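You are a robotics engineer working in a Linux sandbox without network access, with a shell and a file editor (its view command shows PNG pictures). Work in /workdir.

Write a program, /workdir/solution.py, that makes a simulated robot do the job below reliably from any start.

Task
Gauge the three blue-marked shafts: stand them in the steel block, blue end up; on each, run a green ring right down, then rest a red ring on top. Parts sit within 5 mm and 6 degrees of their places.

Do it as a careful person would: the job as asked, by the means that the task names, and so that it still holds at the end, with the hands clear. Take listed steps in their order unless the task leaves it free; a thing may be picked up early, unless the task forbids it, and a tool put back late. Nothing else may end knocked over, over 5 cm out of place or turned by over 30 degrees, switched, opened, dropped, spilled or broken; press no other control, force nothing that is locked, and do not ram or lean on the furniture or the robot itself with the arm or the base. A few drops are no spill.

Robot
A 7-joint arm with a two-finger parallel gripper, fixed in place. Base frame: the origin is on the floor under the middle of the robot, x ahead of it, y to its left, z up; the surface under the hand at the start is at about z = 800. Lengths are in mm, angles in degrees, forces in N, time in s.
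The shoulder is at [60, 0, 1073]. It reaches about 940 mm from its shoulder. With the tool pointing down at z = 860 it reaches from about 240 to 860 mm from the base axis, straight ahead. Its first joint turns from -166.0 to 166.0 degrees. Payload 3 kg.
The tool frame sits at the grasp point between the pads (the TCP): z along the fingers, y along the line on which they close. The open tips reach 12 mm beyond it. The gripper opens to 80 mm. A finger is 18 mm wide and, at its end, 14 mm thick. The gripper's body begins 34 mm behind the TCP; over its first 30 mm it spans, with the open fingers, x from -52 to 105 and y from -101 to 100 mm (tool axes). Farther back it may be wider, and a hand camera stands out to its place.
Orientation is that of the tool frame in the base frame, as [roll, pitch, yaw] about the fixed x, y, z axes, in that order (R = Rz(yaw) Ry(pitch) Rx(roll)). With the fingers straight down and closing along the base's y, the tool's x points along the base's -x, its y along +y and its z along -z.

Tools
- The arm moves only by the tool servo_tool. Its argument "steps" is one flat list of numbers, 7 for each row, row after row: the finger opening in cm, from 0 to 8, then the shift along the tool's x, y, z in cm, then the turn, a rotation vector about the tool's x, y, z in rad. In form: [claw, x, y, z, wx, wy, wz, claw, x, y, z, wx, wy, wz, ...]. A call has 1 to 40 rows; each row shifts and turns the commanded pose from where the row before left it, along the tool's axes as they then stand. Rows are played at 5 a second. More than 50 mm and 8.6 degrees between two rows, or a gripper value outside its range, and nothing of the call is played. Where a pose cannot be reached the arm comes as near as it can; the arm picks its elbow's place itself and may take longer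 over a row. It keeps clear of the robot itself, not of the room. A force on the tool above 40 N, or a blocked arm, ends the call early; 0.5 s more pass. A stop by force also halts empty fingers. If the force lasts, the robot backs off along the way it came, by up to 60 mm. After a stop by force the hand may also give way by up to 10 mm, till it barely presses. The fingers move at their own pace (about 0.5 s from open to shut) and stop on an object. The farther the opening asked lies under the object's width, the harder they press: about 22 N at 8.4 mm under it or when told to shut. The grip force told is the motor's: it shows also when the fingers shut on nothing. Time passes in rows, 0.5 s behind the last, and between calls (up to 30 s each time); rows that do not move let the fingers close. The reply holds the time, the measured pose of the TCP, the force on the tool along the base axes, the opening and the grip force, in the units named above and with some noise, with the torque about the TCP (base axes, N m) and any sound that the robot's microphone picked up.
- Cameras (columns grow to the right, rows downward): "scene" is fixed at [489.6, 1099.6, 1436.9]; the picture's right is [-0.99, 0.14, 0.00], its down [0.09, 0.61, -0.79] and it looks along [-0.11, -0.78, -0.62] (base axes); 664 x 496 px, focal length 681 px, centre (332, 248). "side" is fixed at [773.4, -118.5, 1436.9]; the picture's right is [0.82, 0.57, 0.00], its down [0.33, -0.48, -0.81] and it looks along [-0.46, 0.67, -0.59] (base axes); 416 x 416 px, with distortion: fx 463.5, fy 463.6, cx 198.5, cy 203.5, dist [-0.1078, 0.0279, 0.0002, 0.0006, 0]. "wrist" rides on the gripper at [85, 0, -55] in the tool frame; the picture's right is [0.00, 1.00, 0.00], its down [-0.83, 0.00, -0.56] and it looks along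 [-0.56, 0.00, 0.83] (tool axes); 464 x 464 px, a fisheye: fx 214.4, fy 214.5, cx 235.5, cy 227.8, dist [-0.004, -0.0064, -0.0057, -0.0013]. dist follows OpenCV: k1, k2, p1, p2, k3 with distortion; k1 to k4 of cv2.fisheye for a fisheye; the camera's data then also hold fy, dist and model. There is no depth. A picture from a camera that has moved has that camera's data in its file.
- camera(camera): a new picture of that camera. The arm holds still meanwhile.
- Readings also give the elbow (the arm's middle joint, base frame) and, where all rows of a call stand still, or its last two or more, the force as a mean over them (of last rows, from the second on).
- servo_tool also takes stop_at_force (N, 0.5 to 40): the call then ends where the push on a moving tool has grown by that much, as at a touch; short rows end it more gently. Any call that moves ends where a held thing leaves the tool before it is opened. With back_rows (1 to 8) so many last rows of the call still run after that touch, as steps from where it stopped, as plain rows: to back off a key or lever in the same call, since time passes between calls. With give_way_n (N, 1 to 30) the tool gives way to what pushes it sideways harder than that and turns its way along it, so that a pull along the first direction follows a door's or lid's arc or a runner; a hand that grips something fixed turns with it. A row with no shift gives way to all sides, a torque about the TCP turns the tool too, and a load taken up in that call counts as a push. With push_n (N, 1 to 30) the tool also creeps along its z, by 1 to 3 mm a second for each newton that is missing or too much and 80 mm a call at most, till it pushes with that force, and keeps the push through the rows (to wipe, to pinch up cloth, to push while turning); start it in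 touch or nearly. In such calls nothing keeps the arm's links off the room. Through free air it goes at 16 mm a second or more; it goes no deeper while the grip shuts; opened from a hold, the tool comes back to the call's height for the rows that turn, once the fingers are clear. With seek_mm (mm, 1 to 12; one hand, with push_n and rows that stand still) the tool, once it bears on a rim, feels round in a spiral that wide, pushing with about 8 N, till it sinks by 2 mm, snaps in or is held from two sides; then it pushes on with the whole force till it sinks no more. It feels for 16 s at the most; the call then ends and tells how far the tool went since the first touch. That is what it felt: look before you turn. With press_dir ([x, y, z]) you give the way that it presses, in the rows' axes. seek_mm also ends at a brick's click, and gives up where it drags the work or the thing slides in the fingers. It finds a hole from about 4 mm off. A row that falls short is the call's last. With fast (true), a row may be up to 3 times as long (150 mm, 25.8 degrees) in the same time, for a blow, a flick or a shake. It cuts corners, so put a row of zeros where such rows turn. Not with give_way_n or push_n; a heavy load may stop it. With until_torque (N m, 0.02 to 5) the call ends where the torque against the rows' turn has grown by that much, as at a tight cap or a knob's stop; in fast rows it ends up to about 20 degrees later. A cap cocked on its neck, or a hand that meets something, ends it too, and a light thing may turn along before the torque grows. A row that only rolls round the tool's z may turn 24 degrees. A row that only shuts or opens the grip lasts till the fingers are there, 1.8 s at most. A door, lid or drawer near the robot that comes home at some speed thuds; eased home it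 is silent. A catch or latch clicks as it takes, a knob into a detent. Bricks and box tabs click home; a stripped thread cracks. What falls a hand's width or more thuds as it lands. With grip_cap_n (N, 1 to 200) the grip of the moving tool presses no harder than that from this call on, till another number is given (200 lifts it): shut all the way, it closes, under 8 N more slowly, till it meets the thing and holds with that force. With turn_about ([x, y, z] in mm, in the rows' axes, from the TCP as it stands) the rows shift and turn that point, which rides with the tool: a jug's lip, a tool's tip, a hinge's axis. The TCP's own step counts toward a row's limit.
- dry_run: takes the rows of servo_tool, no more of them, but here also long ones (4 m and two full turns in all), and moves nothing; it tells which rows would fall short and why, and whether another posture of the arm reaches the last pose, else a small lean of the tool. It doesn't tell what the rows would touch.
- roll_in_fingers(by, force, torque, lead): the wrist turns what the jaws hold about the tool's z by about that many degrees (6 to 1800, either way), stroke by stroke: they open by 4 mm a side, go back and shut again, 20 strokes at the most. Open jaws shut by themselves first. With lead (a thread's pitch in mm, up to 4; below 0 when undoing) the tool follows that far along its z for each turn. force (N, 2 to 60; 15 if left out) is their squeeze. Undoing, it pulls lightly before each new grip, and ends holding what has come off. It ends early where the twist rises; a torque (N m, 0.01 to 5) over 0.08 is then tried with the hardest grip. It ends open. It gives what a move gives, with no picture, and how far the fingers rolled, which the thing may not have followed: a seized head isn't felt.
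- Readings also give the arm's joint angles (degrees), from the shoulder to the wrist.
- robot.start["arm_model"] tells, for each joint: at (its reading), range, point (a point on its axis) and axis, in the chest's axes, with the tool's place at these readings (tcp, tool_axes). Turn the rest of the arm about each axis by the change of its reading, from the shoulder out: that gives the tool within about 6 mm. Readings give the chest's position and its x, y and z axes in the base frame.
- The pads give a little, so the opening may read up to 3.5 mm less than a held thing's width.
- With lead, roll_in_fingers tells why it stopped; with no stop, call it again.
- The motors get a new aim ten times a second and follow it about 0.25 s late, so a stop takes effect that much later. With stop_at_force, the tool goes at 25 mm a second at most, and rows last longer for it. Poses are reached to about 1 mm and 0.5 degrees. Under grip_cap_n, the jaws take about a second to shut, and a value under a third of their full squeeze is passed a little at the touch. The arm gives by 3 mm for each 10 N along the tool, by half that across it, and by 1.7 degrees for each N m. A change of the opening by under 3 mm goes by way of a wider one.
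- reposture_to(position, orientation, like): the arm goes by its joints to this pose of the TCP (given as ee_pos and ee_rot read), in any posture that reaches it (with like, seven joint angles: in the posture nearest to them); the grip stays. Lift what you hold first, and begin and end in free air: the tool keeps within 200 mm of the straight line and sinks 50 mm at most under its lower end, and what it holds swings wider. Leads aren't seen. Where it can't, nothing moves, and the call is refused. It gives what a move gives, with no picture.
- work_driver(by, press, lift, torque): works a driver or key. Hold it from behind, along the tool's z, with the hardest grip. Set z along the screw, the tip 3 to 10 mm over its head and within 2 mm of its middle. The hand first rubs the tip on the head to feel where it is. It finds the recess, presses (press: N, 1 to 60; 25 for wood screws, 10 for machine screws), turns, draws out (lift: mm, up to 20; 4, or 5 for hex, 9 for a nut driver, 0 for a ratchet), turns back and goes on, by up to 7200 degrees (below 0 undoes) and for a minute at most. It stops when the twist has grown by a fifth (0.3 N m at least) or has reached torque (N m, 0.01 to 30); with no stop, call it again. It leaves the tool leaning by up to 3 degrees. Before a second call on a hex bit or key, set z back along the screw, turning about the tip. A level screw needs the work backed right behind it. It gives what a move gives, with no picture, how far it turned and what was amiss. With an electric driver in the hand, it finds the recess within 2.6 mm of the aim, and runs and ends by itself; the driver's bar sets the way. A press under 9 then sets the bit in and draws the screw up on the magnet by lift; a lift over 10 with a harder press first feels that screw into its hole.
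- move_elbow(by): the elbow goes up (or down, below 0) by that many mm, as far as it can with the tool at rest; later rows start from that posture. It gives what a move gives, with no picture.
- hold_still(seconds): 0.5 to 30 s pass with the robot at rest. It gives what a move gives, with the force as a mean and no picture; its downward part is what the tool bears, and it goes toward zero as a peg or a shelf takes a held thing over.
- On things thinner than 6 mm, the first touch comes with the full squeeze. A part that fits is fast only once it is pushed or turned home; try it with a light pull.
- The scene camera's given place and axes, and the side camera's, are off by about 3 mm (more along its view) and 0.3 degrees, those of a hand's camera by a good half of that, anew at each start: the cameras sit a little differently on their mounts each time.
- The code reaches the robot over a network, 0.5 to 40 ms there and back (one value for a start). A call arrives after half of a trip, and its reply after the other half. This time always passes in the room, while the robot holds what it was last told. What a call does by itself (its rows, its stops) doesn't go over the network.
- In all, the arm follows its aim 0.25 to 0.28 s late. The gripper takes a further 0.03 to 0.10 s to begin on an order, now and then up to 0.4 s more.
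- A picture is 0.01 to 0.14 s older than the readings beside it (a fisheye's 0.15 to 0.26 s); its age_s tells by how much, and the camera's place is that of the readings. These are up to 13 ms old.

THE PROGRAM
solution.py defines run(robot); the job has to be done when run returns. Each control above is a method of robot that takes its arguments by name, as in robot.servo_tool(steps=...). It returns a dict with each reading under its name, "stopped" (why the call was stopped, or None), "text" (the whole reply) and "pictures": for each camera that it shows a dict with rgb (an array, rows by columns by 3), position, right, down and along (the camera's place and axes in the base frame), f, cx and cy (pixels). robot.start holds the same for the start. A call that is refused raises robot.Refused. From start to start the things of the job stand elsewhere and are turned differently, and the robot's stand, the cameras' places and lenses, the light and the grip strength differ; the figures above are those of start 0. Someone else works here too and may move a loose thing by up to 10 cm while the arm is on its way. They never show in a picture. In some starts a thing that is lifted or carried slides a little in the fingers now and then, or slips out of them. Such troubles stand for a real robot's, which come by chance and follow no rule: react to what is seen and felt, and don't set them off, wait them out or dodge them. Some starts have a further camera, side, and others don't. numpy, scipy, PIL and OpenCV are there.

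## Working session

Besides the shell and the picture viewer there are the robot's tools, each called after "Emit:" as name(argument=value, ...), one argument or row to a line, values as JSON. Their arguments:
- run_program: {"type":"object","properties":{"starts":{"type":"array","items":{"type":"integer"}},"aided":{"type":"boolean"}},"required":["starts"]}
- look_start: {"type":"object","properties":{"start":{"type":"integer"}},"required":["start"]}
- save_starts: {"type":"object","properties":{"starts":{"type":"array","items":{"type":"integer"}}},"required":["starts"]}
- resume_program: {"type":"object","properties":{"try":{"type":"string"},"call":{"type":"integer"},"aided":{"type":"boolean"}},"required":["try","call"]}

Start 0 reads:
time_s: 0.0
ee_pos: [273.9, 453.8, 1131.8]
ee_rot: [180.0, 0.0, 180.0]
wrist_force: [0.5, -0.2, 0.1]
torque: [0.02, -0.01, 0.02]
finger_gap: 79.9
finger_force: 0.0
joint angles: [63.5, -10.1, 1.2, 121.0, 0.2, 69.1, 64.6]
elbow: [70.8, 25.7, 1399.7]
chest position: [0.0, 0.1, 1073.0]
chest axes: [[1.0, 0.0, 0.0], [0.0, 1.0, 0.0], [0.0, 0.0, 1.0]]
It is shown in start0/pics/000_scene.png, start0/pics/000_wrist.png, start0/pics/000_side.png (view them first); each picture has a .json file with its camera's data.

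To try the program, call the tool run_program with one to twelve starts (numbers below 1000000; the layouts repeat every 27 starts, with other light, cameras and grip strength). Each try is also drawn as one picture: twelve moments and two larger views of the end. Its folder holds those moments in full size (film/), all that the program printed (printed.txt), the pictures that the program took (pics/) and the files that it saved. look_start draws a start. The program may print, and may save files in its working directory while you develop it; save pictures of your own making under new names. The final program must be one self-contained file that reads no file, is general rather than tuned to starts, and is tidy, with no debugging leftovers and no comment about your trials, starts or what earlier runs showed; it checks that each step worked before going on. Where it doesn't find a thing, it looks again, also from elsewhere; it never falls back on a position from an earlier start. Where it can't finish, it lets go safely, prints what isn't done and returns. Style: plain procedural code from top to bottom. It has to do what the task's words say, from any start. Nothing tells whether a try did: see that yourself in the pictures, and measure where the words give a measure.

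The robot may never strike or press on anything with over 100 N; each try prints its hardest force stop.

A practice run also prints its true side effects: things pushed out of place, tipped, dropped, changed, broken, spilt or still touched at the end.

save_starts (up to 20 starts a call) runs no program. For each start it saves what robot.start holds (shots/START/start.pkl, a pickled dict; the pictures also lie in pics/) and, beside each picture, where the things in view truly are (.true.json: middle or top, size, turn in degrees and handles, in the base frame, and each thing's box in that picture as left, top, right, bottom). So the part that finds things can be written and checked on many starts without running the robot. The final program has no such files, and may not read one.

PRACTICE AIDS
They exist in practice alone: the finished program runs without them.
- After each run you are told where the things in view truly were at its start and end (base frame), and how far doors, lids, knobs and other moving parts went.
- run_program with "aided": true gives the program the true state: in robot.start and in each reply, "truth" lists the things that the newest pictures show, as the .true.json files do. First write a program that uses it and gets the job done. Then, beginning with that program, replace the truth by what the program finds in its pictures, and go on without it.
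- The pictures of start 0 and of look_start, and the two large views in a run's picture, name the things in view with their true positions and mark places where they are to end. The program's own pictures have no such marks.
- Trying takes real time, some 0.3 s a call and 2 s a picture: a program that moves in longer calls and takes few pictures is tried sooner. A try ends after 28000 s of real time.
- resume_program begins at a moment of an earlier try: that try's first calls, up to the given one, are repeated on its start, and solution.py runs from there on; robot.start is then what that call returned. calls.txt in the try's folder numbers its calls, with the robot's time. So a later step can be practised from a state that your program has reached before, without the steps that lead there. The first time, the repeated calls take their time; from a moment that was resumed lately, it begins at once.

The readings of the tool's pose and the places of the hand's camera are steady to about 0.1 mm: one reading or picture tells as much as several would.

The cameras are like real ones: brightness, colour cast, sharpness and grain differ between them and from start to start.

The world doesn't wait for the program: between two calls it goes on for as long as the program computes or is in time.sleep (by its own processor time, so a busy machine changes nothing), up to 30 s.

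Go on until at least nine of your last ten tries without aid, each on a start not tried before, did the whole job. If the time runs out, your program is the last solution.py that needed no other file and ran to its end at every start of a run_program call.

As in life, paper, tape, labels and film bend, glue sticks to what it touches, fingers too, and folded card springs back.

```bash
cd /workdir; ls -laR . | head -50; for f in start0/pics/*.json; do echo $f; cat $f; echo; done; nproc; python3 -c "import cv2, scipy, numpy; print(cv2.__version__, scipy.__version__, numpy.__version__)"
```

```text
.:
total 16
drwxr-xr-x  4 agent agent 4096 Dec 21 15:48 .
drwxr-xr-x 22 root  root  4096 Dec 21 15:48 ..
drwxr-xr-x  2 agent agent 4096 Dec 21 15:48 pics
drwxr-xr-x  3 agent agent 4096 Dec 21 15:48 start0

./pics:
total 8
drwxr-xr-x 2 agent agent 4096 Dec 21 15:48 .
drwxr-xr-x 4 agent agent 4096 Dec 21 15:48 ..

./start0:
total 12
drwxr-xr-x 3 agent agent 4096 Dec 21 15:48 .
drwxr-xr-x 4 agent agent 4096 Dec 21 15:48 ..
drwxr-xr-x 2 agent agent 4096 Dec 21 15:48 pics

./start0/pics:
total 1076
drwxr-xr-x 2 agent agent   4096 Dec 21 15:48 .
drwxr-xr-x 3 agent agent   4096 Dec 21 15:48 ..
-rw-r--r-- 1 agent agent    195 Jan  1  1970 000_scene.json
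-rw-r--r-- 1 agent agent 506131 Jan  1  1970 000_scene.png
-rw-r--r-- 1 agent agent    273 Jan  1  1970 000_side.json
-rw-r--r-- 1 agent agent 276685 Jan  1  1970 000_side.png
-rw-r--r-- 1 agent agent    271 Jan  1  1970 000_wrist.json
-rw-r--r-- 1 agent agent 293610 Jan  1  1970 000_wrist.png
start0/pics/000_scene.json
{"position": [489.6, 1099.6, 1436.9], "right": [-0.99, 0.1412, 0.0], "down": [0.0874, 0.6129, -0.7853], "along": [-0.1109, -0.7775, -0.6191], "f": 681.4, "cx": 332.0, "cy": 248.0, "age_s": 0.051}
start0/pics/000_side.json
{"position": [773.4, -118.5, 1436.9], "right": [0.8235, 0.5673, 0.0], "down": [0.3336, -0.4843, -0.8088], "along": [-0.4588, 0.6661, -0.588], "f": 463.5, "cx": 198.5, "cy": 203.5, "fy": 463.6, "dist": [-0.1078, 0.0279, 0.0002, 0.0006, 0], "model": "radial", "age_s": 0.055}
start0/pics/000_wrist.json
{"position": [189.0, 452.8, 1185.8], "right": [0.0002, 1.0, -0.0003], "down": [0.8273, 0.0001, 0.5618], "along": [0.5618, -0.0004, -0.8273], "f": 214.4, "cx": 235.5, "cy": 227.8, "fy": 214.5, "dist": [-0.004, -0.0064, -0.0057, -0.0013], "model": "fisheye", "age_s": 0.22}
2
4.12.0 1.16.1 2.3.5
```

View /workdir/start0/pics/000_scene.png

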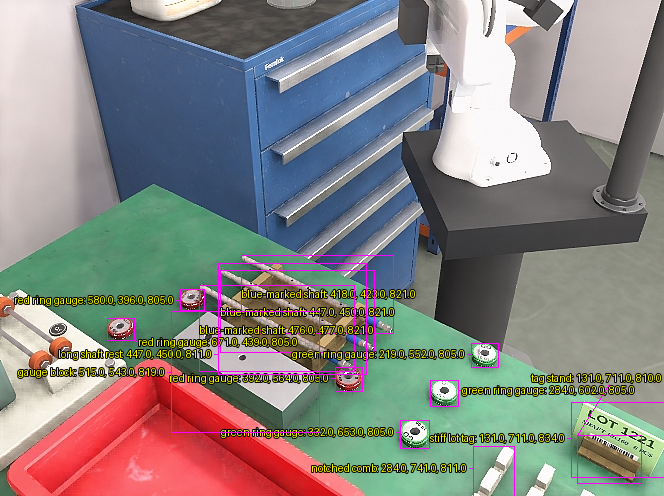

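View /workdir/start0/pics/000_wrist.png

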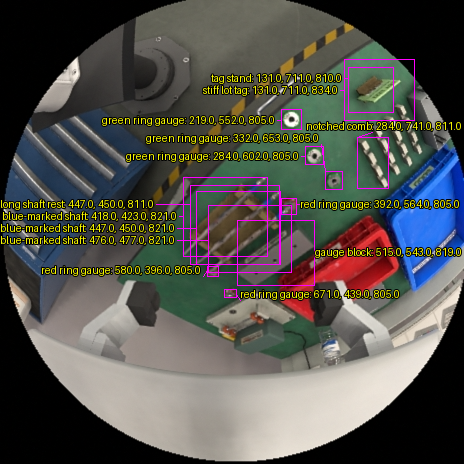

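View /workdir/start0/pics/000_side.png

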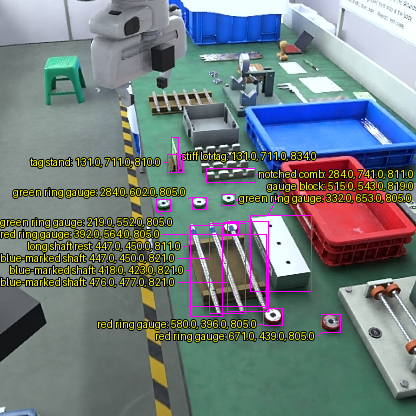

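Emit:
save_starts(
  starts=[0,1,2,3,4,5,6,7,8,9,10,11,12,13,14,15,16,17,18,19],
)

```text
shots/0: start.pkl, pics/000_scene.true.json, pics/000_wrist.true.json, pics/000_side.true.json
shots/1: start.pkl, pics/000_scene.true.json, pics/000_wrist.true.json, pics/000_side.true.json
shots/2: start.pkl, pics/000_scene.true.json, pics/000_wrist.true.json, pics/000_side.true.json
shots/3: start.pkl, pics/000_scene.true.json, pics/000_wrist.true.json, pics/000_side.true.json
shots/4: start.pkl, pics/000_scene.true.json, pics/000_wrist.true.json, pics/000_side.true.json
shots/5: start.pkl, pics/000_scene.true.json, pics/000_wrist.true.json, pics/000_side.true.json
shots/6: start.pkl, pics/000_scene.true.json, pics/000_wrist.true.json, pics/000_side.true.json
shots/7: start.pkl, pics/000_scene.true.json, pics/000_wrist.true.json, pics/000_side.true.json
shots/8: start.pkl, pics/000_scene.true.json, pics/000_wrist.true.json, pics/000_side.true.json
shots/9: start.pkl, pics/000_scene.true.json, pics/000_wrist.true.json, pics/000_side.true.json
shots/10: start.pkl, pics/000_scene.true.json, pics/000_wrist.true.json, pics/000_side.true.json
shots/11: start.pkl, pics/000_scene.true.json, pics/000_wrist.true.json, pics/000_side.true.json
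shots/12: start.pkl, pics/000_scene.true.json, pics/000_wrist.true.json, pics/000_side.true.json
shots/13: start.pkl, pics/000_scene.true.json, pics/000_wrist.true.json, pics/000_side.true.json
shots/14: start.pkl, pics/000_scene.true.json, pics/000_wrist.true.json, pics/000_side.true.json
shots/15: start.pkl, pics/000_scene.true.json, pics/000_wrist.true.json, pics/000_side.true.json
shots/16: start.pkl, pics/000_scene.true.json, pics/000_wrist.true.json, pics/000_side.true.json
shots/17: start.pkl, pics/000_scene.true.json, pics/000_wrist.true.json, pics/000_side.true.json
shots/18: start.pkl, pics/000_scene.true.json, pics/000_wrist.true.json, pics/000_side.true.json
shots/19: start.pkl, pics/000_scene.true.json, pics/000_wrist.true.json, pics/000_side.true.json
```

Emit:
save_starts(
  starts=[20,21,22,23,24,25,26,27,28,29,30,31,32,33,34,35,36,37,38,39],
)

```text
shots/20: start.pkl, pics/000_scene.true.json, pics/000_wrist.true.json, pics/000_side.true.json
shots/21: start.pkl, pics/000_scene.true.json, pics/000_wrist.true.json, pics/000_side.true.json
shots/22: start.pkl, pics/000_scene.true.json, pics/000_wrist.true.json, pics/000_side.true.json
shots/23: start.pkl, pics/000_scene.true.json, pics/000_wrist.true.json, pics/000_side.true.json
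shots/24: start.pkl, pics/000_scene.true.json, pics/000_wrist.true.json, pics/000_side.true.json
shots/25: start.pkl, pics/000_scene.true.json, pics/000_wrist.true.json, pics/000_side.true.json
shots/26: start.pkl, pics/000_scene.true.json, pics/000_wrist.true.json, pics/000_side.true.json
shots/27: start.pkl, pics/000_scene.true.json, pics/000_wrist.true.json, pics/000_side.true.json
shots/28: start.pkl, pics/000_scene.true.json, pics/000_wrist.true.json, pics/000_side.true.json
shots/29: start.pkl, pics/000_scene.true.json, pics/000_wrist.true.json, pics/000_side.true.json
shots/30: start.pkl, pics/000_scene.true.json, pics/000_wrist.true.json, pics/000_side.true.json
shots/31: start.pkl, pics/000_scene.true.json, pics/000_wrist.true.json, pics/000_side.true.json
shots/32: start.pkl, pics/000_scene.true.json, pics/000_wrist.true.json, pics/000_side.true.json
shots/33: start.pkl, pics/000_scene.true.json, pics/000_wrist.true.json, pics/000_side.true.json
shots/34: start.pkl, pics/000_scene.true.json, pics/000_wrist.true.json, pics/000_side.true.json
shots/35: start.pkl, pics/000_scene.true.json, pics/000_wrist.true.json, pics/000_side.true.json
shots/36: start.pkl, pics/000_scene.true.json, pics/000_wrist.true.json, pics/000_side.true.json
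shots/37: start.pkl, pics/000_scene.true.json, pics/000_wrist.true.json, pics/000_side.true.json
shots/38: start.pkl, pics/000_scene.true.json, pics/000_wrist.true.json, pics/000_side.true.json
shots/39: start.pkl, pics/000_scene.true.json, pics/000_wrist.true.json, pics/000_side.true.json
```

```bash
cd /workdir; ls -R shots/0; cat shots/0/pics/000_scene.true.json; echo; cat shots/0/pics/000_wrist.true.json; python3 -c "
import pickle
d=pickle.load(open('shots/0/start.pkl','rb'))
for k,v in d.items():
    if k=='pictures':
        for c,p in v.items():
            print(c,{a:(b if a!='rgb' else b.shape) for a,b in p.items()})
    else: print(k,repr(v))
"
```

```text
shots/0:
pics
start.pkl

shots/0/pics:
000_scene.json
000_scene.png
000_scene.true.json
000_side.json
000_side.png
000_side.true.json
000_wrist.json
000_wrist.png
000_wrist.true.json
{"time_s": 0.0, "things": [{"name": "blue-marked shaft", "centre": [418.0, 423.0, 821.0], "size": [250.0, 10.0, 10.0], "yaw": -44.0, "tilt": 15, "foot_top_z": [815.0, 827.0], "box": [241, 255, 393, 333]}, {"name": "blue-marked shaft", "centre": [447.0, 450.0, 821.0], "size": [250.0, 10.0, 10.0], "yaw": -44.0, "tilt": 10, "foot_top_z": [815.0, 827.0], "box": [220, 270, 374, 352]}, {"name": "blue-marked shaft", "centre": [476.0, 477.0, 821.0], "size": [250.0, 10.0, 10.0], "yaw": -44.0, "tilt": 35, "foot_top_z": [814.0, 828.0], "box": [199, 285, 354, 371]}, {"name": "green ring gauge", "centre": [332.0, 653.0, 805.0], "size": [32.0, 32.0, 10.0], "yaw": -57.0, "tilt": 0, "foot_top_z": [800.0, 810.0], "box": [400, 420, 429, 448]}, {"name": "green ring gauge", "centre": [284.0, 602.0, 805.0], "size": [32.0, 32.0, 10.0], "yaw": 149.0, "tilt": 0, "foot_top_z": [800.0, 810.0], "box": [430, 380, 458, 406]}, {"name": "green ring gauge",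 "centre": [219.0, 552.0, 805.0], "size": [32.0, 32.0, 10.0], "yaw": 151.0, "tilt": 0, "foot_top_z": [800.0, 810.0], "box": [471, 343, 498, 367]}, {"name": "red ring gauge", "centre": [580.0, 396.0, 805.0], "size": [32.0, 32.0, 10.0], "yaw": -116.0, "tilt": 0, "foot_top_z": [800.0, 810.0], "box": [180, 289, 204, 310]}, {"name": "red ring gauge", "centre": [392.0, 564.0, 805.0], "size": [32.0, 32.0, 10.0], "yaw": -89.0, "tilt": 0, "foot_top_z": [800.0, 810.0], "box": [335, 367, 362, 391]}, {"name": "red ring gauge", "centre": [671.0, 439.0, 805.0], "size": [32.0, 32.0, 10.0], "yaw": 130.0, "tilt": 0, "foot_top_z": [800.0, 810.0], "box": [107, 318, 134, 340]}, {"name": "long shaft rest", "centre": [447.0, 450.0, 811.0], "size": [164.0, 116.0, 23.0], "yaw": -44.0, "tilt": 0, "foot_top_z": [800.0, 823.0], "box": [218, 263, 366, 374]}, {"name": "gauge block", "centre": [515.0, 543.0, 819.0], "size": [176.0, 64.0, 38.0], "yaw": -45.0, "tilt": 0, "foot_top_z": [800.0, 838.0], "box": [171, 311, 319, 432]}, {"name": "stiff lot tag", "centre": [131.0, 711.0, 834.0], "size": [85.0, 3.0, 58.0], "yaw": -45.0, "tilt": 0, "foot_top_z": [805.0, 863.0], "box": [571, 402, 664, 477]}, {"name": "notched comb", "centre": [284.0, 741.0, 811.0], "size": [11.0, 123.0, 22.0], "yaw": -45.0, "tilt": 0, "foot_top_z": [800.0, 822.0], "box": [473, 446, 514, 496]}, {"name": "tag stand", "centre": [131.0, 711.0, 810.0], "size": [60.0, 32.0, 20.0], "yaw": -45.0, "tilt": 0, "foot_top_z": [800.0, 820.0], "box": [577, 435, 641, 483]}]}
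{"time_s": 0.0, "things": [{"name": "blue-marked shaft", "centre": [418.0, 423.0, 821.0], "size": [250.0, 10.0, 10.0], "yaw": -44.0, "tilt": 15, "foot_top_z": [815.0, 827.0], "box": [183, 177, 267, 256]}, {"name": "blue-marked shaft", "centre": [447.0, 450.0, 821.0], "size": [250.0, 10.0, 10.0], "yaw": -44.0, "tilt": 10, "foot_top_z": [815.0, 827.0], "box": [196, 191, 280, 264]}, {"name": "blue-marked shaft", "centre": [476.0, 477.0, 821.0], "size": [250.0, 10.0, 10.0], "yaw": -44.0, "tilt": 35, "foot_top_z": [814.0, 828.0], "box": [208, 205, 291, 272]}, {"name": "green ring gauge", "centre": [332.0, 653.0, 805.0], "size": [32.0, 32.0, 10.0], "yaw": -57.0, "tilt": 0, "foot_top_z": [800.0, 810.0], "box": [325, 171, 342, 189]}, {"name": "green ring gauge", "centre": [284.0, 602.0, 805.0], "size": [32.0, 32.0, 10.0], "yaw": 149.0, "tilt": 0, "foot_top_z": [800.0, 810.0], "box": [305, 146, 323, 164]}, {"name": "green ring gauge", "centre": [219.0, 552.0, 805.0], "size": [32.0, 32.0, 10.0], "yaw": 151.0, "tilt": 0, "foot_top_z": [800.0, 810.0], "box": [281, 109, 301, 129]}, {"name": "red ring gauge", "centre": [580.0, 396.0, 805.0], "size": [32.0, 32.0, 10.0], "yaw": -116.0, "tilt": 0, "foot_top_z": [800.0, 810.0], "box": [207, 266, 218, 276]}, {"name": "red ring gauge", "centre": [392.0, 564.0, 805.0], "size": [32.0, 32.0, 10.0], "yaw": -89.0, "tilt": 0, "foot_top_z": [800.0, 810.0], "box": [281, 198, 296, 214]}, {"name": "red ring gauge", "centre": [671.0, 439.0, 805.0], "size": [32.0, 32.0, 10.0], "yaw": 130.0, "tilt": 0, "foot_top_z": [800.0, 810.0], "box": [224, 289, 236, 297]}, {"name": "long shaft rest", "centre": [447.0, 450.0, 811.0], "size": [164.0, 116.0, 23.0], "yaw": -44.0, "tilt": 0, "foot_top_z": [800.0, 823.0], "box": [190, 185, 279, 264]}, {"name": "gauge block",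 "centre": [515.0, 543.0, 819.0], "size": [176.0, 64.0, 38.0], "yaw": -45.0, "tilt": 0, "foot_top_z": [800.0, 838.0], "box": [237, 220, 314, 285]}, {"name": "stiff lot tag", "centre": [131.0, 711.0, 834.0], "size": [85.0, 3.0, 58.0], "yaw": -45.0, "tilt": 0, "foot_top_z": [805.0, 863.0], "box": [344, 59, 414, 120]}, {"name": "notched comb", "centre": [284.0, 741.0, 811.0], "size": [11.0, 123.0, 22.0], "yaw": -45.0, "tilt": 0, "foot_top_z": [800.0, 822.0], "box": [357, 137, 388, 188]}, {"name": "tag stand", "centre": [131.0, 711.0, 810.0], "size": [60.0, 32.0, 20.0], "yaw": -45.0, "tilt": 0, "foot_top_z": [800.0, 820.0], "box": [348, 67, 393, 112]}]}stopped None
text 'time_s: 0.0\nee_pos: [273.9, 453.8, 1131.8]\nee_rot: [180.0, 0.0, 180.0]\nwrist_force: [0.5, -0.2, 0.1]\ntorque: [0.02, -0.01, 0.02]\nfinger_gap: 79.9\nfinger_force: 0.0\njoint angles: [63.5, -10.1, 1.2, 121.0, 0.2, 69.1, 64.6]\nelbow: [70.8, 25.7, 1399.7]\nchest position: [0.0, 0.1, 1073.0]\nchest axes: [[1.0, 0.0, 0.0], [0.0, 1.0, 0.0], [0.0, 0.0, 1.0]]'
time_s 0.0
ee_pos [273.9, 453.8, 1131.8]
ee_rot [180.0, 0.0, 180.0]
wrist_force [0.5, -0.2, 0.1]
torque [0.02, -0.01, 0.02]
finger_gap 79.9
finger_force 0.0
joint angles [63.5, -10.1, 1.2, 121.0, 0.2, 69.1, 64.6]
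elbow [70.8, 25.7, 1399.7]
chest position [0.0, 0.1, 1073.0]
chest axes [[1.0, 0.0, 0.0], [0.0, 1.0, 0.0], [0.0, 0.0, 1.0]]
scene {'position': array([ 489.6, 1099.6, 1436.9]), 'right': array([-0.99  ,  0.1412,  0.    ]), 'down': array([ 0.0874,  0.6129, -0.7853]), 'along': array([-0.1109, -0.7775, -0.6191]), 'f': 681.4, 'cx': 332.0, 'cy': 248.0, 'age_s': 0.051, 'rgb': (496, 664, 3)}
wrist {'position': array([ 189. ,  452.8, 1185.8]), 'right': array([ 2.e-04,  1.e+00, -3.e-04]), 'down': array([8.273e-01, 1.000e-04, 5.618e-01]), 'along': array([ 5.618e-01, -4.000e-04, -8.273e-01]), 'f': 214.4, 'cx': 235.5, 'cy': 227.8, 'fy': 214.5, 'dist': array([-0.004 , -0.0064, -0.0057, -0.0013]), 'model': 'fisheye', 'age_s': 0.22, 'rgb': (464, 464, 3)}
side {'position': array([ 773.4, -118.5, 1436.9]), 'right': array([0.8235, 0.5673, 0.    ]), 'down': array([ 0.3336, -0.4843, -0.8088]), 'along': array([-0.4588,  0.6661, -0.588 ]), 'f': 463.5, 'cx': 198.5, 'cy': 203.5, 'fy': 463.6, 'dist': array([-0.1078,  0.0279,  0.0002,  0.0006,  0.    ]), 'model': 'radial', 'age_s': 0.055, 'rgb': (416, 416, 3)}
arm_model {'at': [63.52, -10.12, 1.17, 121.02, 0.22, 69.09, 64.58], 'range': [[-164.0, 164.0], [-99.0, 99.0], [-164.0, 164.0], [6.0, 174.0], [-164.0, 164.0], [-33.0, 179.0], [-209.0, 119.0]], 'point': [[60.0, 0.0, 0.0], [60.0, 0.0, 0.0], [35.2, -49.7, 311.1], [69.9, 23.7, 325.6], [236.2, 374.5, 265.7], [236.2, 374.5, 265.7], [274.0, 454.0, 158.7]], 'axis': [[0.0, 0.0, 1.0], [-0.8951, 0.4459, 0.0], [-0.0783, -0.1573, 0.9844], [-0.9039, 0.4278, -0.0036], [0.4008, 0.8438, -0.3568], [-0.9033, 0.4291, 0.0], [0.0001, 0.0001, -1.0]], 'slides': [False, False, False, False, False, False, False], 'tcp': [274.0, 454.0, 58.7], 'tool_axes': [[-1.0, -0.0001, -0.0001], [-0.0001, 1.0, 0.0001], [0.0001, 0.0001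, -1.0]]}
```

```bash
cd /workdir; cat > summ.py <<'E'
import pickle, json, glob, numpy as np
for s in range(40):
    d=pickle.load(open(f'shots/{s}/start.pkl','rb'))
    th={}
    for f in glob.glob(f'shots/{s}/pics/*.true.json'):
        for t in json.load(open(f))['things']:
            th[(t['name'],tuple(t['centre']))]=t
    print('==',s,d['ee_pos'],d['ee_rot'],d['chest position'],d['joint angles'],list(d['pictures']), [p['rgb'].shape[:2] for p in d['pictures'].values()])
    for n in ['gauge block','long shaft rest','blue-marked shaft','green ring gauge','red ring gauge']:
        print('   ',n,[(tuple(int(x) for x in t['centre']),int(t['yaw'])) for k,t in th.items() if k[0]==n], {tuple(t['size']) for k,t in th.items() if k[0]==n})
    print('    other',{k[0] for k in th}-set(['gauge block','long shaft rest','blue-marked shaft','green ring gauge','red ring gauge']))
E
python3 summ.py | cut -c1-260 | head -200
```

```text
== 0 [273.9, 453.8, 1131.8] [180.0, 0.0, 180.0] [0.0, 0.1, 1073.0] [63.5, -10.1, 1.2, 121.0, 0.2, 69.1, 64.6] ['scene', 'wrist', 'side'] [(496, 664), (464, 464), (416, 416)]
    gauge block [((515, 543, 819), -45)] {(176.0, 64.0, 38.0)}
    long shaft rest [((447, 450, 811), -44)] {(164.0, 116.0, 23.0)}
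    blue-marked shaft [((418, 423, 821), -44), ((447, 450, 821), -44), ((476, 477, 821), -44)] {(250.0, 10.0, 10.0)}
    green ring gauge [((332, 653, 805), -57), ((284, 602, 805), 149), ((219, 552, 805), 151)] {(32.0, 32.0, 10.0)}
    red ring gauge [((580, 396, 805), -116), ((392, 564, 805), -89), ((671, 439, 805), 130)] {(32.0, 32.0, 10.0)}
    other {'notched comb', 'tag stand', 'stiff lot tag'}
== 1 [57.0, 414.1, 1063.8] [180.0, 0.0, -180.0] [-0.0, 0.1, 1073.0] [65.1, -24.8, 23.8, 143.3, 11.2, 60.2, 81.2] ['scene', 'wrist', 'side'] [(496, 664), (464, 464), (416, 416)]
    gauge block [] set()
    long shaft rest [] set()
    blue-marked shaft [((394, 497, 821), -45), ((424, 523, 821), -45), ((454, 550, 821), -45)] {(250.0, 10.0, 10.0)}
    green ring gauge [((409, 703, 805), 85), ((554, 399, 805), -11), ((193, 703, 805), -14)] {(32.0, 32.0, 10.0)}
    red ring gauge [((664, 323, 805), 66), ((617, 441, 805), 80), ((641, 516, 805), -108)] {(32.0, 32.0, 10.0)}
    other {'stiff lot tag'}
== 2 [440.3, 203.6, 1068.2] [-180.0, 0.0, 180.0] [0.0, -0.1, 1073.0] [26.4, -19.8, 1.6, 140.2, 0.6, 59.6, 27.6] ['scene', 'wrist', 'side'] [(496, 664), (464, 464), (416, 416)]
    gauge block [((515, 543, 819), -45)] {(176.0, 64.0, 38.0)}
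    long shaft rest [((404, 473, 811), -41)] {(164.0, 116.0, 23.0)}
    blue-marked shaft [((376, 444, 821), -41), ((404, 473, 821), -41), ((431, 502, 821), -41)] {(250.0, 10.0, 10.0)}
    green ring gauge [((325, 682, 805), -108), ((297, 593, 805), -133), ((398, 633, 805), -65)] {(32.0, 32.0, 10.0)}
    red ring gauge [((611, 335, 805), -84), ((645, 384, 805), 115), ((639, 263, 805), -123)] {(32.0, 32.0, 10.0)}
    other set()
== 3 [177.4, 515.9, 1120.4] [-180.0, 0.0, 180.0] [0.1, 0.0, 1072.9] [77.1, -5.1, 0.0, 117.1, 0.0, 68.0, 77.2] ['scene', 'wrist', 'side'] [(496, 664), (464, 464), (416, 416)]
    gauge block [((479, 578, 819), -45)] {(176.0, 64.0, 38.0)}
    long shaft rest [((385, 478, 811), -40)] {(164.0, 116.0, 23.0)}
    blue-marked shaft [((357, 449, 821), -40), ((385, 478, 821), -40), ((412, 507, 821), -40)] {(250.0, 10.0, 10.0)}
    green ring gauge [((354, 666, 805), 143), ((299, 644, 805), 131), ((266, 699, 805), -107)] {(32.0, 32.0, 10.0)}
    red ring gauge [((581, 473, 805), 105), ((668, 429, 805), -85), ((599, 325, 805), -63)] {(32.0, 32.0, 10.0)}
    other {'notched comb', 'tag stand', 'stiff lot tag'}
== 4 [311.5, 409.4, 1086.0] [-180.0, 0.0, -180.0] [0.0, -0.1, 1073.1] [58.2, -12.1, 0.2, 130.0, 0.0, 62.1, 58.3] ['scene', 'wrist', 'side'] [(496, 664), (464, 464), (416, 416)]
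    gauge block [((479, 508, 819), -45)] {(176.0, 64.0, 38.0)}
    long shaft rest [((389, 417, 811), -45)] {(164.0, 116.0, 23.0)}
    blue-marked shaft [((359, 390, 821), -45), ((389, 417, 821), -45), ((418, 444, 821), -45)] {(250.0, 10.0, 10.0)}
    green ring gauge [((266, 605, 805), -63), ((242, 527, 805), 47), ((365, 664, 805), 9)] {(32.0, 32.0, 10.0)}
    red ring gauge [((212, 480, 805), 177), ((499, 270, 805), -103), ((602, 375, 805), -70)] {(32.0, 32.0, 10.0)}
    other {'notched comb', 'tag stand', 'reject crate', 'stiff lot tag'}
== 5 [275.9, 399.1, 1156.7] [180.0, 0.0, -180.0] [-0.0, 0.2, 1072.9] [60.1, -19.1, 1.3, 126.3, 0.5, 72.8, 61.2] ['scene', 'wrist', 'side'] [(496, 664), (464, 464), (416, 416)]
    gauge block [] set()
    long shaft rest [((507, 357, 811), -45)] {(164.0, 116.0, 23.0)}
    blue-marked shaft [((477, 330, 821), -45), ((507, 357, 821), -45), ((537, 384, 821), -45)] {(250.0, 10.0, 10.0)}
    green ring gauge [((426, 512, 805), -168), ((727, 259, 805), 13), ((484, 593, 805), -149)] {(32.0, 32.0, 10.0)}
    red ring gauge [((652, 231, 805), -113), ((728, 165, 805), 108), ((743, 332, 805), -87)] {(32.0, 32.0, 10.0)}
    other {'notched comb', 'tag stand', 'stiff lot tag'}
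== 6 [350.9, 421.6, 1116.7] [-180.0, 0.0, 180.0] [-0.1, -0.1, 1072.8] [54.4, -7.8, 0.9, 120.8, 0.1, 67.0, 55.3] ['scene', 'wrist', 'side'] [(496, 664), (464, 464), (416, 416)]
    gauge block [((585, 472, 819), -45)] {(176.0, 64.0, 38.0)}
    long shaft rest [((495, 382, 811), -45)] {(164.0, 116.0, 23.0)}
    blue-marked shaft [((465, 355, 821), -45), ((495, 382, 821), -45), ((525, 409, 821), -45)] {(250.0, 10.0, 10.0)}
    green ring gauge [((322, 575, 805), 66), ((339, 466, 805), -33), ((491, 615, 805), -89)] {(32.0, 32.0, 10.0)}
    red ring gauge [((731, 366, 805), 140), ((707, 279, 805), -76), ((628, 203, 805), -162)] {(32.0, 32.0, 10.0)}
    other {'notched comb', 'tag stand', 'stiff lot tag'}
== 7 [354.2, 313.7, 1116.0] [-180.0, 0.0, -180.0] [0.0, 0.2, 1073.0] [46.6, -22.4, 0.2, 135.3, 0.1, 67.1, 46.7] ['scene', 'wrist', 'side'] [(496, 664), (464, 464), (416, 416)]
    gauge block [((479, 437, 819), -45)] {(176.0, 64.0, 38.0)}
    long shaft rest [((434, 273, 811), -45)] {(164.0, 116.0, 23.0)}
    blue-marked shaft [((404, 246, 821), -45), ((434, 273, 821), -45), ((464, 299, 821), -45)] {(250.0, 10.0, 10.0)}
    green ring gauge [((351, 430, 805), 116), ((301, 498, 805), -39), ((221, 521, 805), 9)] {(32.0, 32.0, 10.0)}
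    red ring gauge [((627, 133, 805), -133), ((574, 320, 805), 33), ((616, 362, 805), -20)] {(32.0, 32.0, 10.0)}
    other set()
== 8 [353.1, 160.2, 1153.2] [180.0, 0.0, 180.0] [0.1, -0.0, 1073.0] [25.1, -41.4, 2.8, 144.1, 1.9, 77.3, 26.8] ['scene', 'wrist', 'side'] [(496, 664), (464, 464), (416, 416)]
    gauge block [] set()
    long shaft rest [((503, 353, 811), -46)] {(164.0, 116.0, 23.0)}
    blue-marked shaft [((473, 326, 821), -46), ((503, 353, 821), -46), ((533, 379, 821), -46)] {(250.0, 10.0, 10.0)}
    green ring gauge [((416, 561, 805), -8), ((481, 590, 805), 47), ((460, 524, 805), -47)] {(32.0, 32.0, 10.0)}
    red ring gauge [((723, 192, 805), 10), ((642, 259, 805), -33), ((732, 398, 805), 160)] {(32.0, 32.0, 10.0)}
    other set()
== 9 [343.3, 322.0, 1111.5] [180.0, 0.0, -180.0] [0.1, -0.1, 1072.8] [48.5, -22.4, 0.1, 136.0, 0.0, 66.4, 48.6] ['scene', 'wrist', 'side'] [(496, 664), (464, 464), (416, 416)]
    gauge block [((515, 614, 819), -45)] {(176.0, 64.0, 38.0)}
    long shaft rest [((439, 526, 811), -40)] {(164.0, 116.0, 23.0)}
    blue-marked shaft [((412, 496, 821), -40), ((439, 526, 821), -40), ((466, 556, 821), -40)] {(250.0, 10.0, 10.0)}
    green ring gauge [((268, 608, 805), -120), ((359, 687, 805), -74), ((373, 761, 805), -50)] {(32.0, 32.0, 10.0)}
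    red ring gauge [((585, 434, 805), 113), ((636, 532, 805), -174), ((687, 382, 805), -154)] {(32.0, 32.0, 10.0)}
    other set()
== 10 [404.1, -46.9, 1087.2] [180.0, 0.0, 180.0] [0.1, -0.1, 1072.9] [-6.7, -37.2, -1.0, 151.1, -0.6, 66.1, -7.3] ['scene', 'wrist', 'side'] [(496, 664), (464, 464), (416, 416)]
    gauge block [] set()
    long shaft rest [] set()
    blue-marked shaft [((505, 385, 821), -38), ((531, 415, 821), -38), ((557, 446, 821), -38)] {(250.0, 10.0, 10.0)}
    green ring gauge [((452, 698, 805), 77), ((488, 622, 805), 45), ((521, 584, 805), 58)] {(32.0, 32.0, 10.0)}
    red ring gauge [((708, 256, 805), 62), ((754, 345, 805), 58), ((820, 281, 805), 3)] {(32.0, 32.0, 10.0)}
    other {'top tool cabinet drawer'}
== 11 [406.7, 20.3, 1080.5] [-180.0, 0.0, -180.0] [-0.1, 0.0, 1073.0] [1.9, -36.9, 1.3, 151.9, 0.9, 65.0, 2.6] ['scene', 'wrist', 'side'] [(496, 664), (464, 464), (416, 416)]
    gauge block [] set()
    long shaft rest [((460, 254, 811), -42)] {(164.0, 116.0, 23.0)}
    blue-marked shaft [((432, 225, 821), -42), ((460, 254, 821), -42), ((488, 282, 821), -42)] {(250.0, 10.0, 10.0)}
    green ring gauge [((341, 416, 805), 94), ((346, 507, 805), 153), ((446, 506, 805), 75)] {(32.0, 32.0, 10.0)}
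    red ring gauge [((675, 188, 805), 34), ((761, 146, 805), -150), ((606, 95, 805), 112)] {(32.0, 32.0, 10.0)}
    other set()
== 12 [349.2, 336.6, 1126.0] [-180.0, 0.0, -180.0] [0.3, 0.0, 1073.1] [48.6, -20.1, 0.7, 131.8, 0.2, 68.3, 49.1] ['scene', 'wrist', 'side'] [(496, 664), (464, 464), (416, 416)]
    gauge block [((515, 614, 819), -45)] {(176.0, 64.0, 38.0)}
    long shaft rest [((379, 544, 811), -46)] {(164.0, 116.0, 23.0)}
    blue-marked shaft [((349, 517, 821), -46), ((379, 544, 821), -46), ((409, 570, 821), -46)] {(250.0, 10.0, 10.0)}
    green ring gauge [((426, 753, 805), 2), ((311, 706, 805), 61), ((340, 798, 805), -119)] {(32.0, 32.0, 10.0)}
    red ring gauge [((585, 317, 805), 141), ((621, 534, 805), -46), ((496, 415, 805), 2)] {(32.0, 32.0, 10.0)}
    other set()
== 13 [398.9, 97.5, 1124.2] [180.0, 0.0, -180.0] [-0.0, 0.1, 1073.0] [14.2, -37.3, 1.6, 145.7, 1.0, 71.5, 15.1] ['scene', 'wrist', 'side'] [(496, 664), (464, 464), (416, 416)]
    gauge block [] set()
    long shaft rest [] set()
    blue-marked shaft [((351, 453, 821), -47), ((381, 479, 821), -47), ((412, 505, 821), -47)] {(250.0, 10.0, 10.0)}
    green ring gauge [((267, 675, 805), -120), ((220, 631, 805), 113), ((370, 678, 805), 165)] {(32.0, 32.0, 10.0)}
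    red ring gauge [((671, 354, 805), -33), ((288, 560, 805), 177), ((590, 448, 805), 172)] {(32.0, 32.0, 10.0)}
    other set()
== 14 [422.3, 193.8, 1131.3] [-180.0, 0.0, -180.0] [-0.1, 0.2, 1073.1] [25.9, -26.3, 1.9, 136.4, 0.9, 69.9, 27.4] ['scene', 'wrist', 'side'] [(496, 664), (464, 464), (416, 416)]
    gauge block [] set()
    long shaft rest [((495, 453, 811), -45)] {(164.0, 116.0, 23.0)}
    blue-marked shaft [((465, 426, 821), -45), ((495, 453, 821), -45), ((525, 479, 821), -45)] {(250.0, 10.0, 10.0)}
    green ring gauge [((676, 435, 805), -65), ((415, 666, 805), -33), ((497, 691, 805), -52)] {(32.0, 32.0, 10.0)}
    red ring gauge [((719, 377, 805), -35), ((685, 273, 805), -27), ((639, 362, 805), 129)] {(32.0, 32.0, 10.0)}
    other set()
== 15 [435.5, -51.2, 1126.0] [-180.0, 0.0, -180.0] [0.2, 0.1, 1073.1] [-5.9, -32.2, -1.7, 141.8, -0.9, 70.4, -7.0] ['scene', 'wrist', 'side'] [(496, 664), (464, 464), (416, 416)]
    gauge block [] set()
    long shaft rest [] set()
    blue-marked shaft [((492, 249, 821), -45), ((522, 276, 821), -45), ((551, 303, 821), -45)] {(250.0, 10.0, 10.0)}
    green ring gauge [((303, 434, 805), 87), ((482, 485, 805), -48), ((434, 573, 805), 118)] {(32.0, 32.0, 10.0)}
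    red ring gauge [((718, 209, 805), 59), ((675, 290, 805), 62), ((769, 232, 805), -133)] {(32.0, 32.0, 10.0)}
    other set()
== 16 [472.1, -85.9, 1080.3] [180.0, 0.0, 180.0] [0.0, -0.0, 1072.9] [-10.3, -22.4, -1.4, 140.7, -0.6, 61.7, -11.3] ['scene', 'wrist', 'side'] [(496, 664), (464, 464), (416, 416)]
    gauge block [] set()
    long shaft rest [] set()
    blue-marked shaft [((500, 391, 821), -45), ((530, 417, 821), -45), ((560, 444, 821), -45)] {(250.0, 10.0, 10.0)}
    green ring gauge [((427, 661, 805), -176), ((433, 574, 805), -155), ((328, 583, 805), -97)] {(32.0, 32.0, 10.0)}
    red ring gauge [((651, 235, 805), -136), ((822, 348, 805), -61), ((755, 338, 805), -53)] {(32.0, 32.0, 10.0)}
    other {'top tool cabinet drawer'}
== 17 [399.5, 270.4, 1062.9] [-180.0, 0.0, -180.0] [-0.1, 0.1, 1073.0] [38.2, -19.0, 0.4, 140.3, 0.1, 58.7, 38.5] ['scene', 'wrist', 'side'] [(496, 664), (464, 464), (416, 416)]
    gauge block [] set()
    long shaft rest [] set()
    blue-marked shaft [((518, -58, 821), -86), ((558, -57, 821), -86), ((598, -56, 821), -86)] {(250.0, 10.0, 10.0)}
    green ring gauge [((692, 93, 805), 177), ((616, 129, 805), 132), ((676, 182, 805), 72)] {(32.0, 32.0, 10.0)}
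    red ring gauge [((714, -229, 805), 167), ((657, -270, 805), 12), ((589, -310, 805), -136)] {(32.0, 32.0, 10.0)}
    other {'notched comb', 'grey tote', 'tag stand', 'stiff lot tag'}
== 18 [370.9, 417.1, 1113.9] [-180.0, 0.0, 180.0] [0.1, -0.0, 1073.0] [52.7, -6.4, 0.6, 119.6, 0.1, 66.8, 53.2] ['scene', 'wrist', 'side'] [(496, 664), (464, 464), (416, 416)]
    gauge block [((515, 543, 819), -45)] {(176.0, 64.0, 38.0)}
    long shaft rest [((366, 474, 811), -45)] {(164.0, 116.0, 23.0)}
    blue-marked shaft [((336, 447, 821), -45), ((366, 474, 821), -45), ((395, 501, 821), -45)] {(250.0, 10.0, 10.0)}
    green ring gauge [((370, 698, 805), -156), ((434, 652, 805), 88), ((225, 581, 805), 71)] {(32.0, 32.0, 10.0)}
    red ring gauge [((513, 387, 805), 155), ((547, 279, 805), -63), ((687, 403, 805), 149)] {(32.0, 32.0, 10.0)}
    other set()
== 19 [496.7, 70.7, 1075.6] [-180.0, 0.0, 180.0] [0.0, -0.1, 1073.0] [8.6, -18.3, 0.5, 137.6, 0.2, 60.7, 9.0] ['scene', 'wrist', 'side'] [(496, 664), (464, 464), (416, 416)]
    gauge block [] set()
    long shaft rest [] set()
    blue-marked shaft [((374, 391, 821), -38), ((400, 421, 821), -38), ((427, 451, 821), -38)] {(250.0, 10.0, 10.0)}
    green ring gauge [((245, 548, 805), 132), ((177, 567, 805), 90), ((293, 640, 805), -40)] {(32.0, 32.0, 10.0)}
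    red ring gauge [((596, 301, 805), 76), ((654, 360, 805), 152), ((511, 275, 805), 23)] {(32.0, 32.0, 10.0)}
    other set()
== 20 [390.3, 298.9, 1077.3] [-180.0, 0.0, -180.0] [0.0, -0.0, 1073.0] [41.1, -17.8, 0.9, 136.9, 0.3, 60.9, 41.8] ['scene', 'wrist', 'side'] [(496, 664), (464, 464), (416, 416)]
    gauge block [((621, 508, 819), -45)] {(176.0, 64.0, 38.0)}
    long shaft rest [((514, 434, 811), -36)] {(164.0, 116.0, 23.0)}
    blue-marked shaft [((489, 402, 821), -36), ((514, 434, 821), -36), ((540, 465, 821), -36)] {(250.0, 10.0, 10.0)}
    green ring gauge [((531, 640, 805), -59), ((374, 556, 805), 166), ((435, 693, 805), 47)] {(32.0, 32.0, 10.0)}
    red ring gauge [((811, 310, 805), 62), ((714, 368, 805), 53), ((682, 223, 805), 65)] {(32.0, 32.0, 10.0)}
    other set()
== 21 [344.5, 359.4, 1144.8] [180.0, 0.0, -180.0] [-0.0, 0.0, 1073.0] [50.9, -18.1, 0.6, 127.1, 0.2, 71.0, 51.4] ['scene', 'wrist', 'side'] [(496, 664), (464, 464), (416, 416)]
    gauge block [((444, 543, 819), -45)] {(176.0, 64.0, 38.0)}
    long shaft rest [((367, 446, 811), -47)] {(164.0, 116.0, 23.0)}
    blue-marked shaft [((337, 420, 821), -47), ((367, 446, 821), -47), ((398, 472, 821), -47)] {(250.0, 10.0, 10.0)}
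    green ring gauge [((541, 358, 805), 22), ((240, 569, 805), 9), ((217, 645, 805), -176)] {(32.0, 32.0, 10.0)}
    red ring gauge [((533, 438, 805), -27), ((592, 295, 805), -8), ((464, 305, 805), 76)] {(32.0, 32.0, 10.0)}
    other set()
== 22 [406.2, 176.6, 1104.8] [-180.0, 0.0, -180.0] [-0.1, -0.0, 1072.6] [24.2, -29.7, 2.5, 143.0, 1.4, 66.6, 25.8] ['scene', 'wrist', 'side'] [(496, 664), (464, 464), (416, 416)]
    gauge block [] set()
    long shaft rest [] set()
    blue-marked shaft [((359, 543, 821), -52), ((392, 566, 821), -52), ((424, 589, 821), -52)] {(250.0, 10.0, 10.0)}
    green ring gauge [((213, 664, 805), -24), ((287, 726, 805), 175), ((355, 807, 805), 74)] {(32.0, 32.0, 10.0)}
    red ring gauge [((523, 447, 805), 22), ((608, 489, 805), 83), ((538, 366, 805), -1)] {(32.0, 32.0, 10.0)}
    other set()
== 23 [521.2, 174.4, 1141.9] [-180.0, 0.0, 180.0] [0.2, -0.1, 1073.1] [20.5, -11.9, 0.2, 121.4, 0.0, 70.5, 20.7] ['scene', 'wrist', 'side'] [(496, 664), (464, 464), (416, 416)]
    gauge block [((515, 472, 819), -45)] {(176.0, 64.0, 38.0)}
    long shaft rest [((421, 384, 811), -41)] {(164.0, 116.0, 23.0)}
    blue-marked shaft [((393, 355, 821), -41), ((421, 384, 821), -41), ((449, 413, 821), -41)] {(250.0, 10.0, 10.0)}
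    green ring gauge [((289, 526, 805), 41), ((358, 483, 805), 132), ((365, 611, 805), -57)] {(32.0, 32.0, 10.0)}
    red ring gauge [((618, 340, 805), -5), ((641, 231, 805), 168), ((666, 302, 805), -149)] {(32.0, 32.0, 10.0)}
    other {'idle roller', 'power key of the roller stand'}
== 24 [120.2, 494.5, 1132.3] [180.0, 0.0, -180.0] [-0.1, 0.2, 1072.9] [74.0, -10.9, 8.5, 121.6, 1.7, 69.2, 81.7] ['scene', 'wrist', 'side'] [(496, 664), (464, 464), (416, 416)]
    gauge block [] set()
    long shaft rest [] set()
    blue-marked shaft [((487, 466, 821), -46), ((517, 493, 821), -46), ((548, 519, 821), -46)] {(250.0, 10.0, 10.0)}
    green ring gauge [((422, 670, 805), -125), ((337, 676, 805), 64), ((352, 592, 805), -89)] {(32.0, 32.0, 10.0)}
    red ring gauge [((762, 361, 805), -151), ((719, 511, 805), 20), ((573, 384, 805), 169)] {(32.0, 32.0, 10.0)}
    other {'tag stand', 'stiff lot tag'}
== 25 [38.8, 496.7, 1054.1] [179.9, 0.0, -180.0] [-0.1, 0.0, 1073.1] [52.6, -9.7, 38.6, 129.9, 7.2, 57.9, 86.9] ['scene', 'wrist', 'side'] [(496, 664), (464, 464), (416, 416)]
    gauge block [] set()
    long shaft rest [((411, 483, 811), -52)] {(164.0, 116.0, 23.0)}
    blue-marked shaft [((378, 460, 821), -52), ((411, 483, 821), -52), ((444, 506, 821), -52)] {(250.0, 10.0, 10.0)}
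    green ring gauge [((453, 595, 805), 43), ((392, 685, 805), -34), ((341, 657, 805), 32)] {(32.0, 32.0, 10.0)}
    red ring gauge [((311, 562, 805), -3), ((710, 395, 805), -108), ((651, 426, 805), 138)] {(32.0, 32.0, 10.0)}
    other {'notched comb', 'tag stand', 'stiff lot tag'}
== 26 [23.8, 446.0, 1067.3] [-180.0, 0.0, 180.0] [-0.0, -0.2, 1073.1] [58.2, -20.5, 34.3, 137.3, 13.1, 60.6, 84.2] ['scene', 'wrist', 'side'] [(496, 664), (464, 464), (416, 416)]
    gauge block [] set()
    long shaft rest [((352, 381, 811), -57)] {(164.0, 116.0, 23.0)}
    blue-marked shaft [((318, 361, 821), -57), ((352, 381, 821), -57), ((387, 401, 821), -57)] {(250.0, 10.0, 10.0)}
    green ring gauge [((257, 548, 805), -138), ((120, 527, 805), 9), ((296, 637, 805), -96)] {(32.0, 32.0, 10.0)}
    red ring gauge [((510, 226, 805), -46), ((357, 607, 805), 85), ((532, 358, 805), -3)] {(32.0, 32.0, 10.0)}
    other {'notched comb', 'tag stand', 'stiff lot tag'}
== 27 [336.4, 447.6, 1086.8] [-180.0, 0.0, -180.0] [0.0, 0.1, 1072.9] [58.2, -4.4, 0.1, 121.3, 0.0, 63.0, 58.3] ['scene', 'wrist', 'side'] [(496, 664), (464, 464), (416, 416)]
    gauge block [((515, 543, 819), -45)] {(176.0, 64.0, 38.0)}
    long shaft rest [((447, 450, 811), -44)] {(164.0, 116.0, 23.0)}
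    blue-marked shaft [((418, 423, 821), -44), ((447, 450, 821), -44), ((476, 477, 821), -44)] {(250.0, 10.0, 10.0)}
    green ring gauge [((332, 653, 805), -57), ((284, 602, 805), 149), ((219, 552, 805), 151)] {(32.0, 32.0, 10.0)}
    red ring gauge [((580, 396, 805), -116), ((392, 564, 805), -89), ((671, 439, 805), 130)] {(32.0, 32.0, 10.0)}
    other {'notched comb', 'tag stand', 'reject crate', 'stiff lot tag'}
== 28 [365.8, 99.4, 1089.5] [180.0, 0.0, -180.0] [0.1, 0.0, 1073.0] [35.9, -44.4, -15.7, 154.0, -11.6, 69.7, 28.7] ['scene', 'wrist', 'side'] [(496, 664), (464, 464), (416, 416)]
    gauge block [] set()
    long shaft rest [] set()
    blue-marked shaft [((395, 496, 821), -45), ((424, 523, 821), -45), ((454, 550, 821), -45)] {(250.0, 10.0, 10.0)}
```

```bash
cd /workdir; mkdir -p v; cat > mont.py <<'E'
import pickle, sys, numpy as np, cv2
def load(s): return pickle.load(open(f'shots/{s}/start.pkl','rb'))
cam=sys.argv[1]; ss=[int(a) for a in sys.argv[3:]]
ims=[]
for s in ss:
    im=load(s)['pictures'][cam]['rgb'].copy()
    cv2.putText(im,str(s),(5,25),0,0.9,(255,255,0),2)
    ims.append(im)
n=3 if cam=='scene' else 4
while len(ims)%n: ims.append(ims[0]*0)
M=np.vstack([np.hstack(ims[i:i+n]) for i in range(0,len(ims),n)])
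cv2.imwrite(sys.argv[2],M[:,:,::-1])
E
python3 mont.py scene v/sc1.png 0 1 2 3 4 5 6 7 8; python3 mont.py wrist v/wr1.png 0 1 2 3 4 5 6 7 8 9 10 17;  python3 mont.py side v/sd1.png 0 1 2 3 4 5 6 7 8 9 10 17
```

```text
(no output)
```

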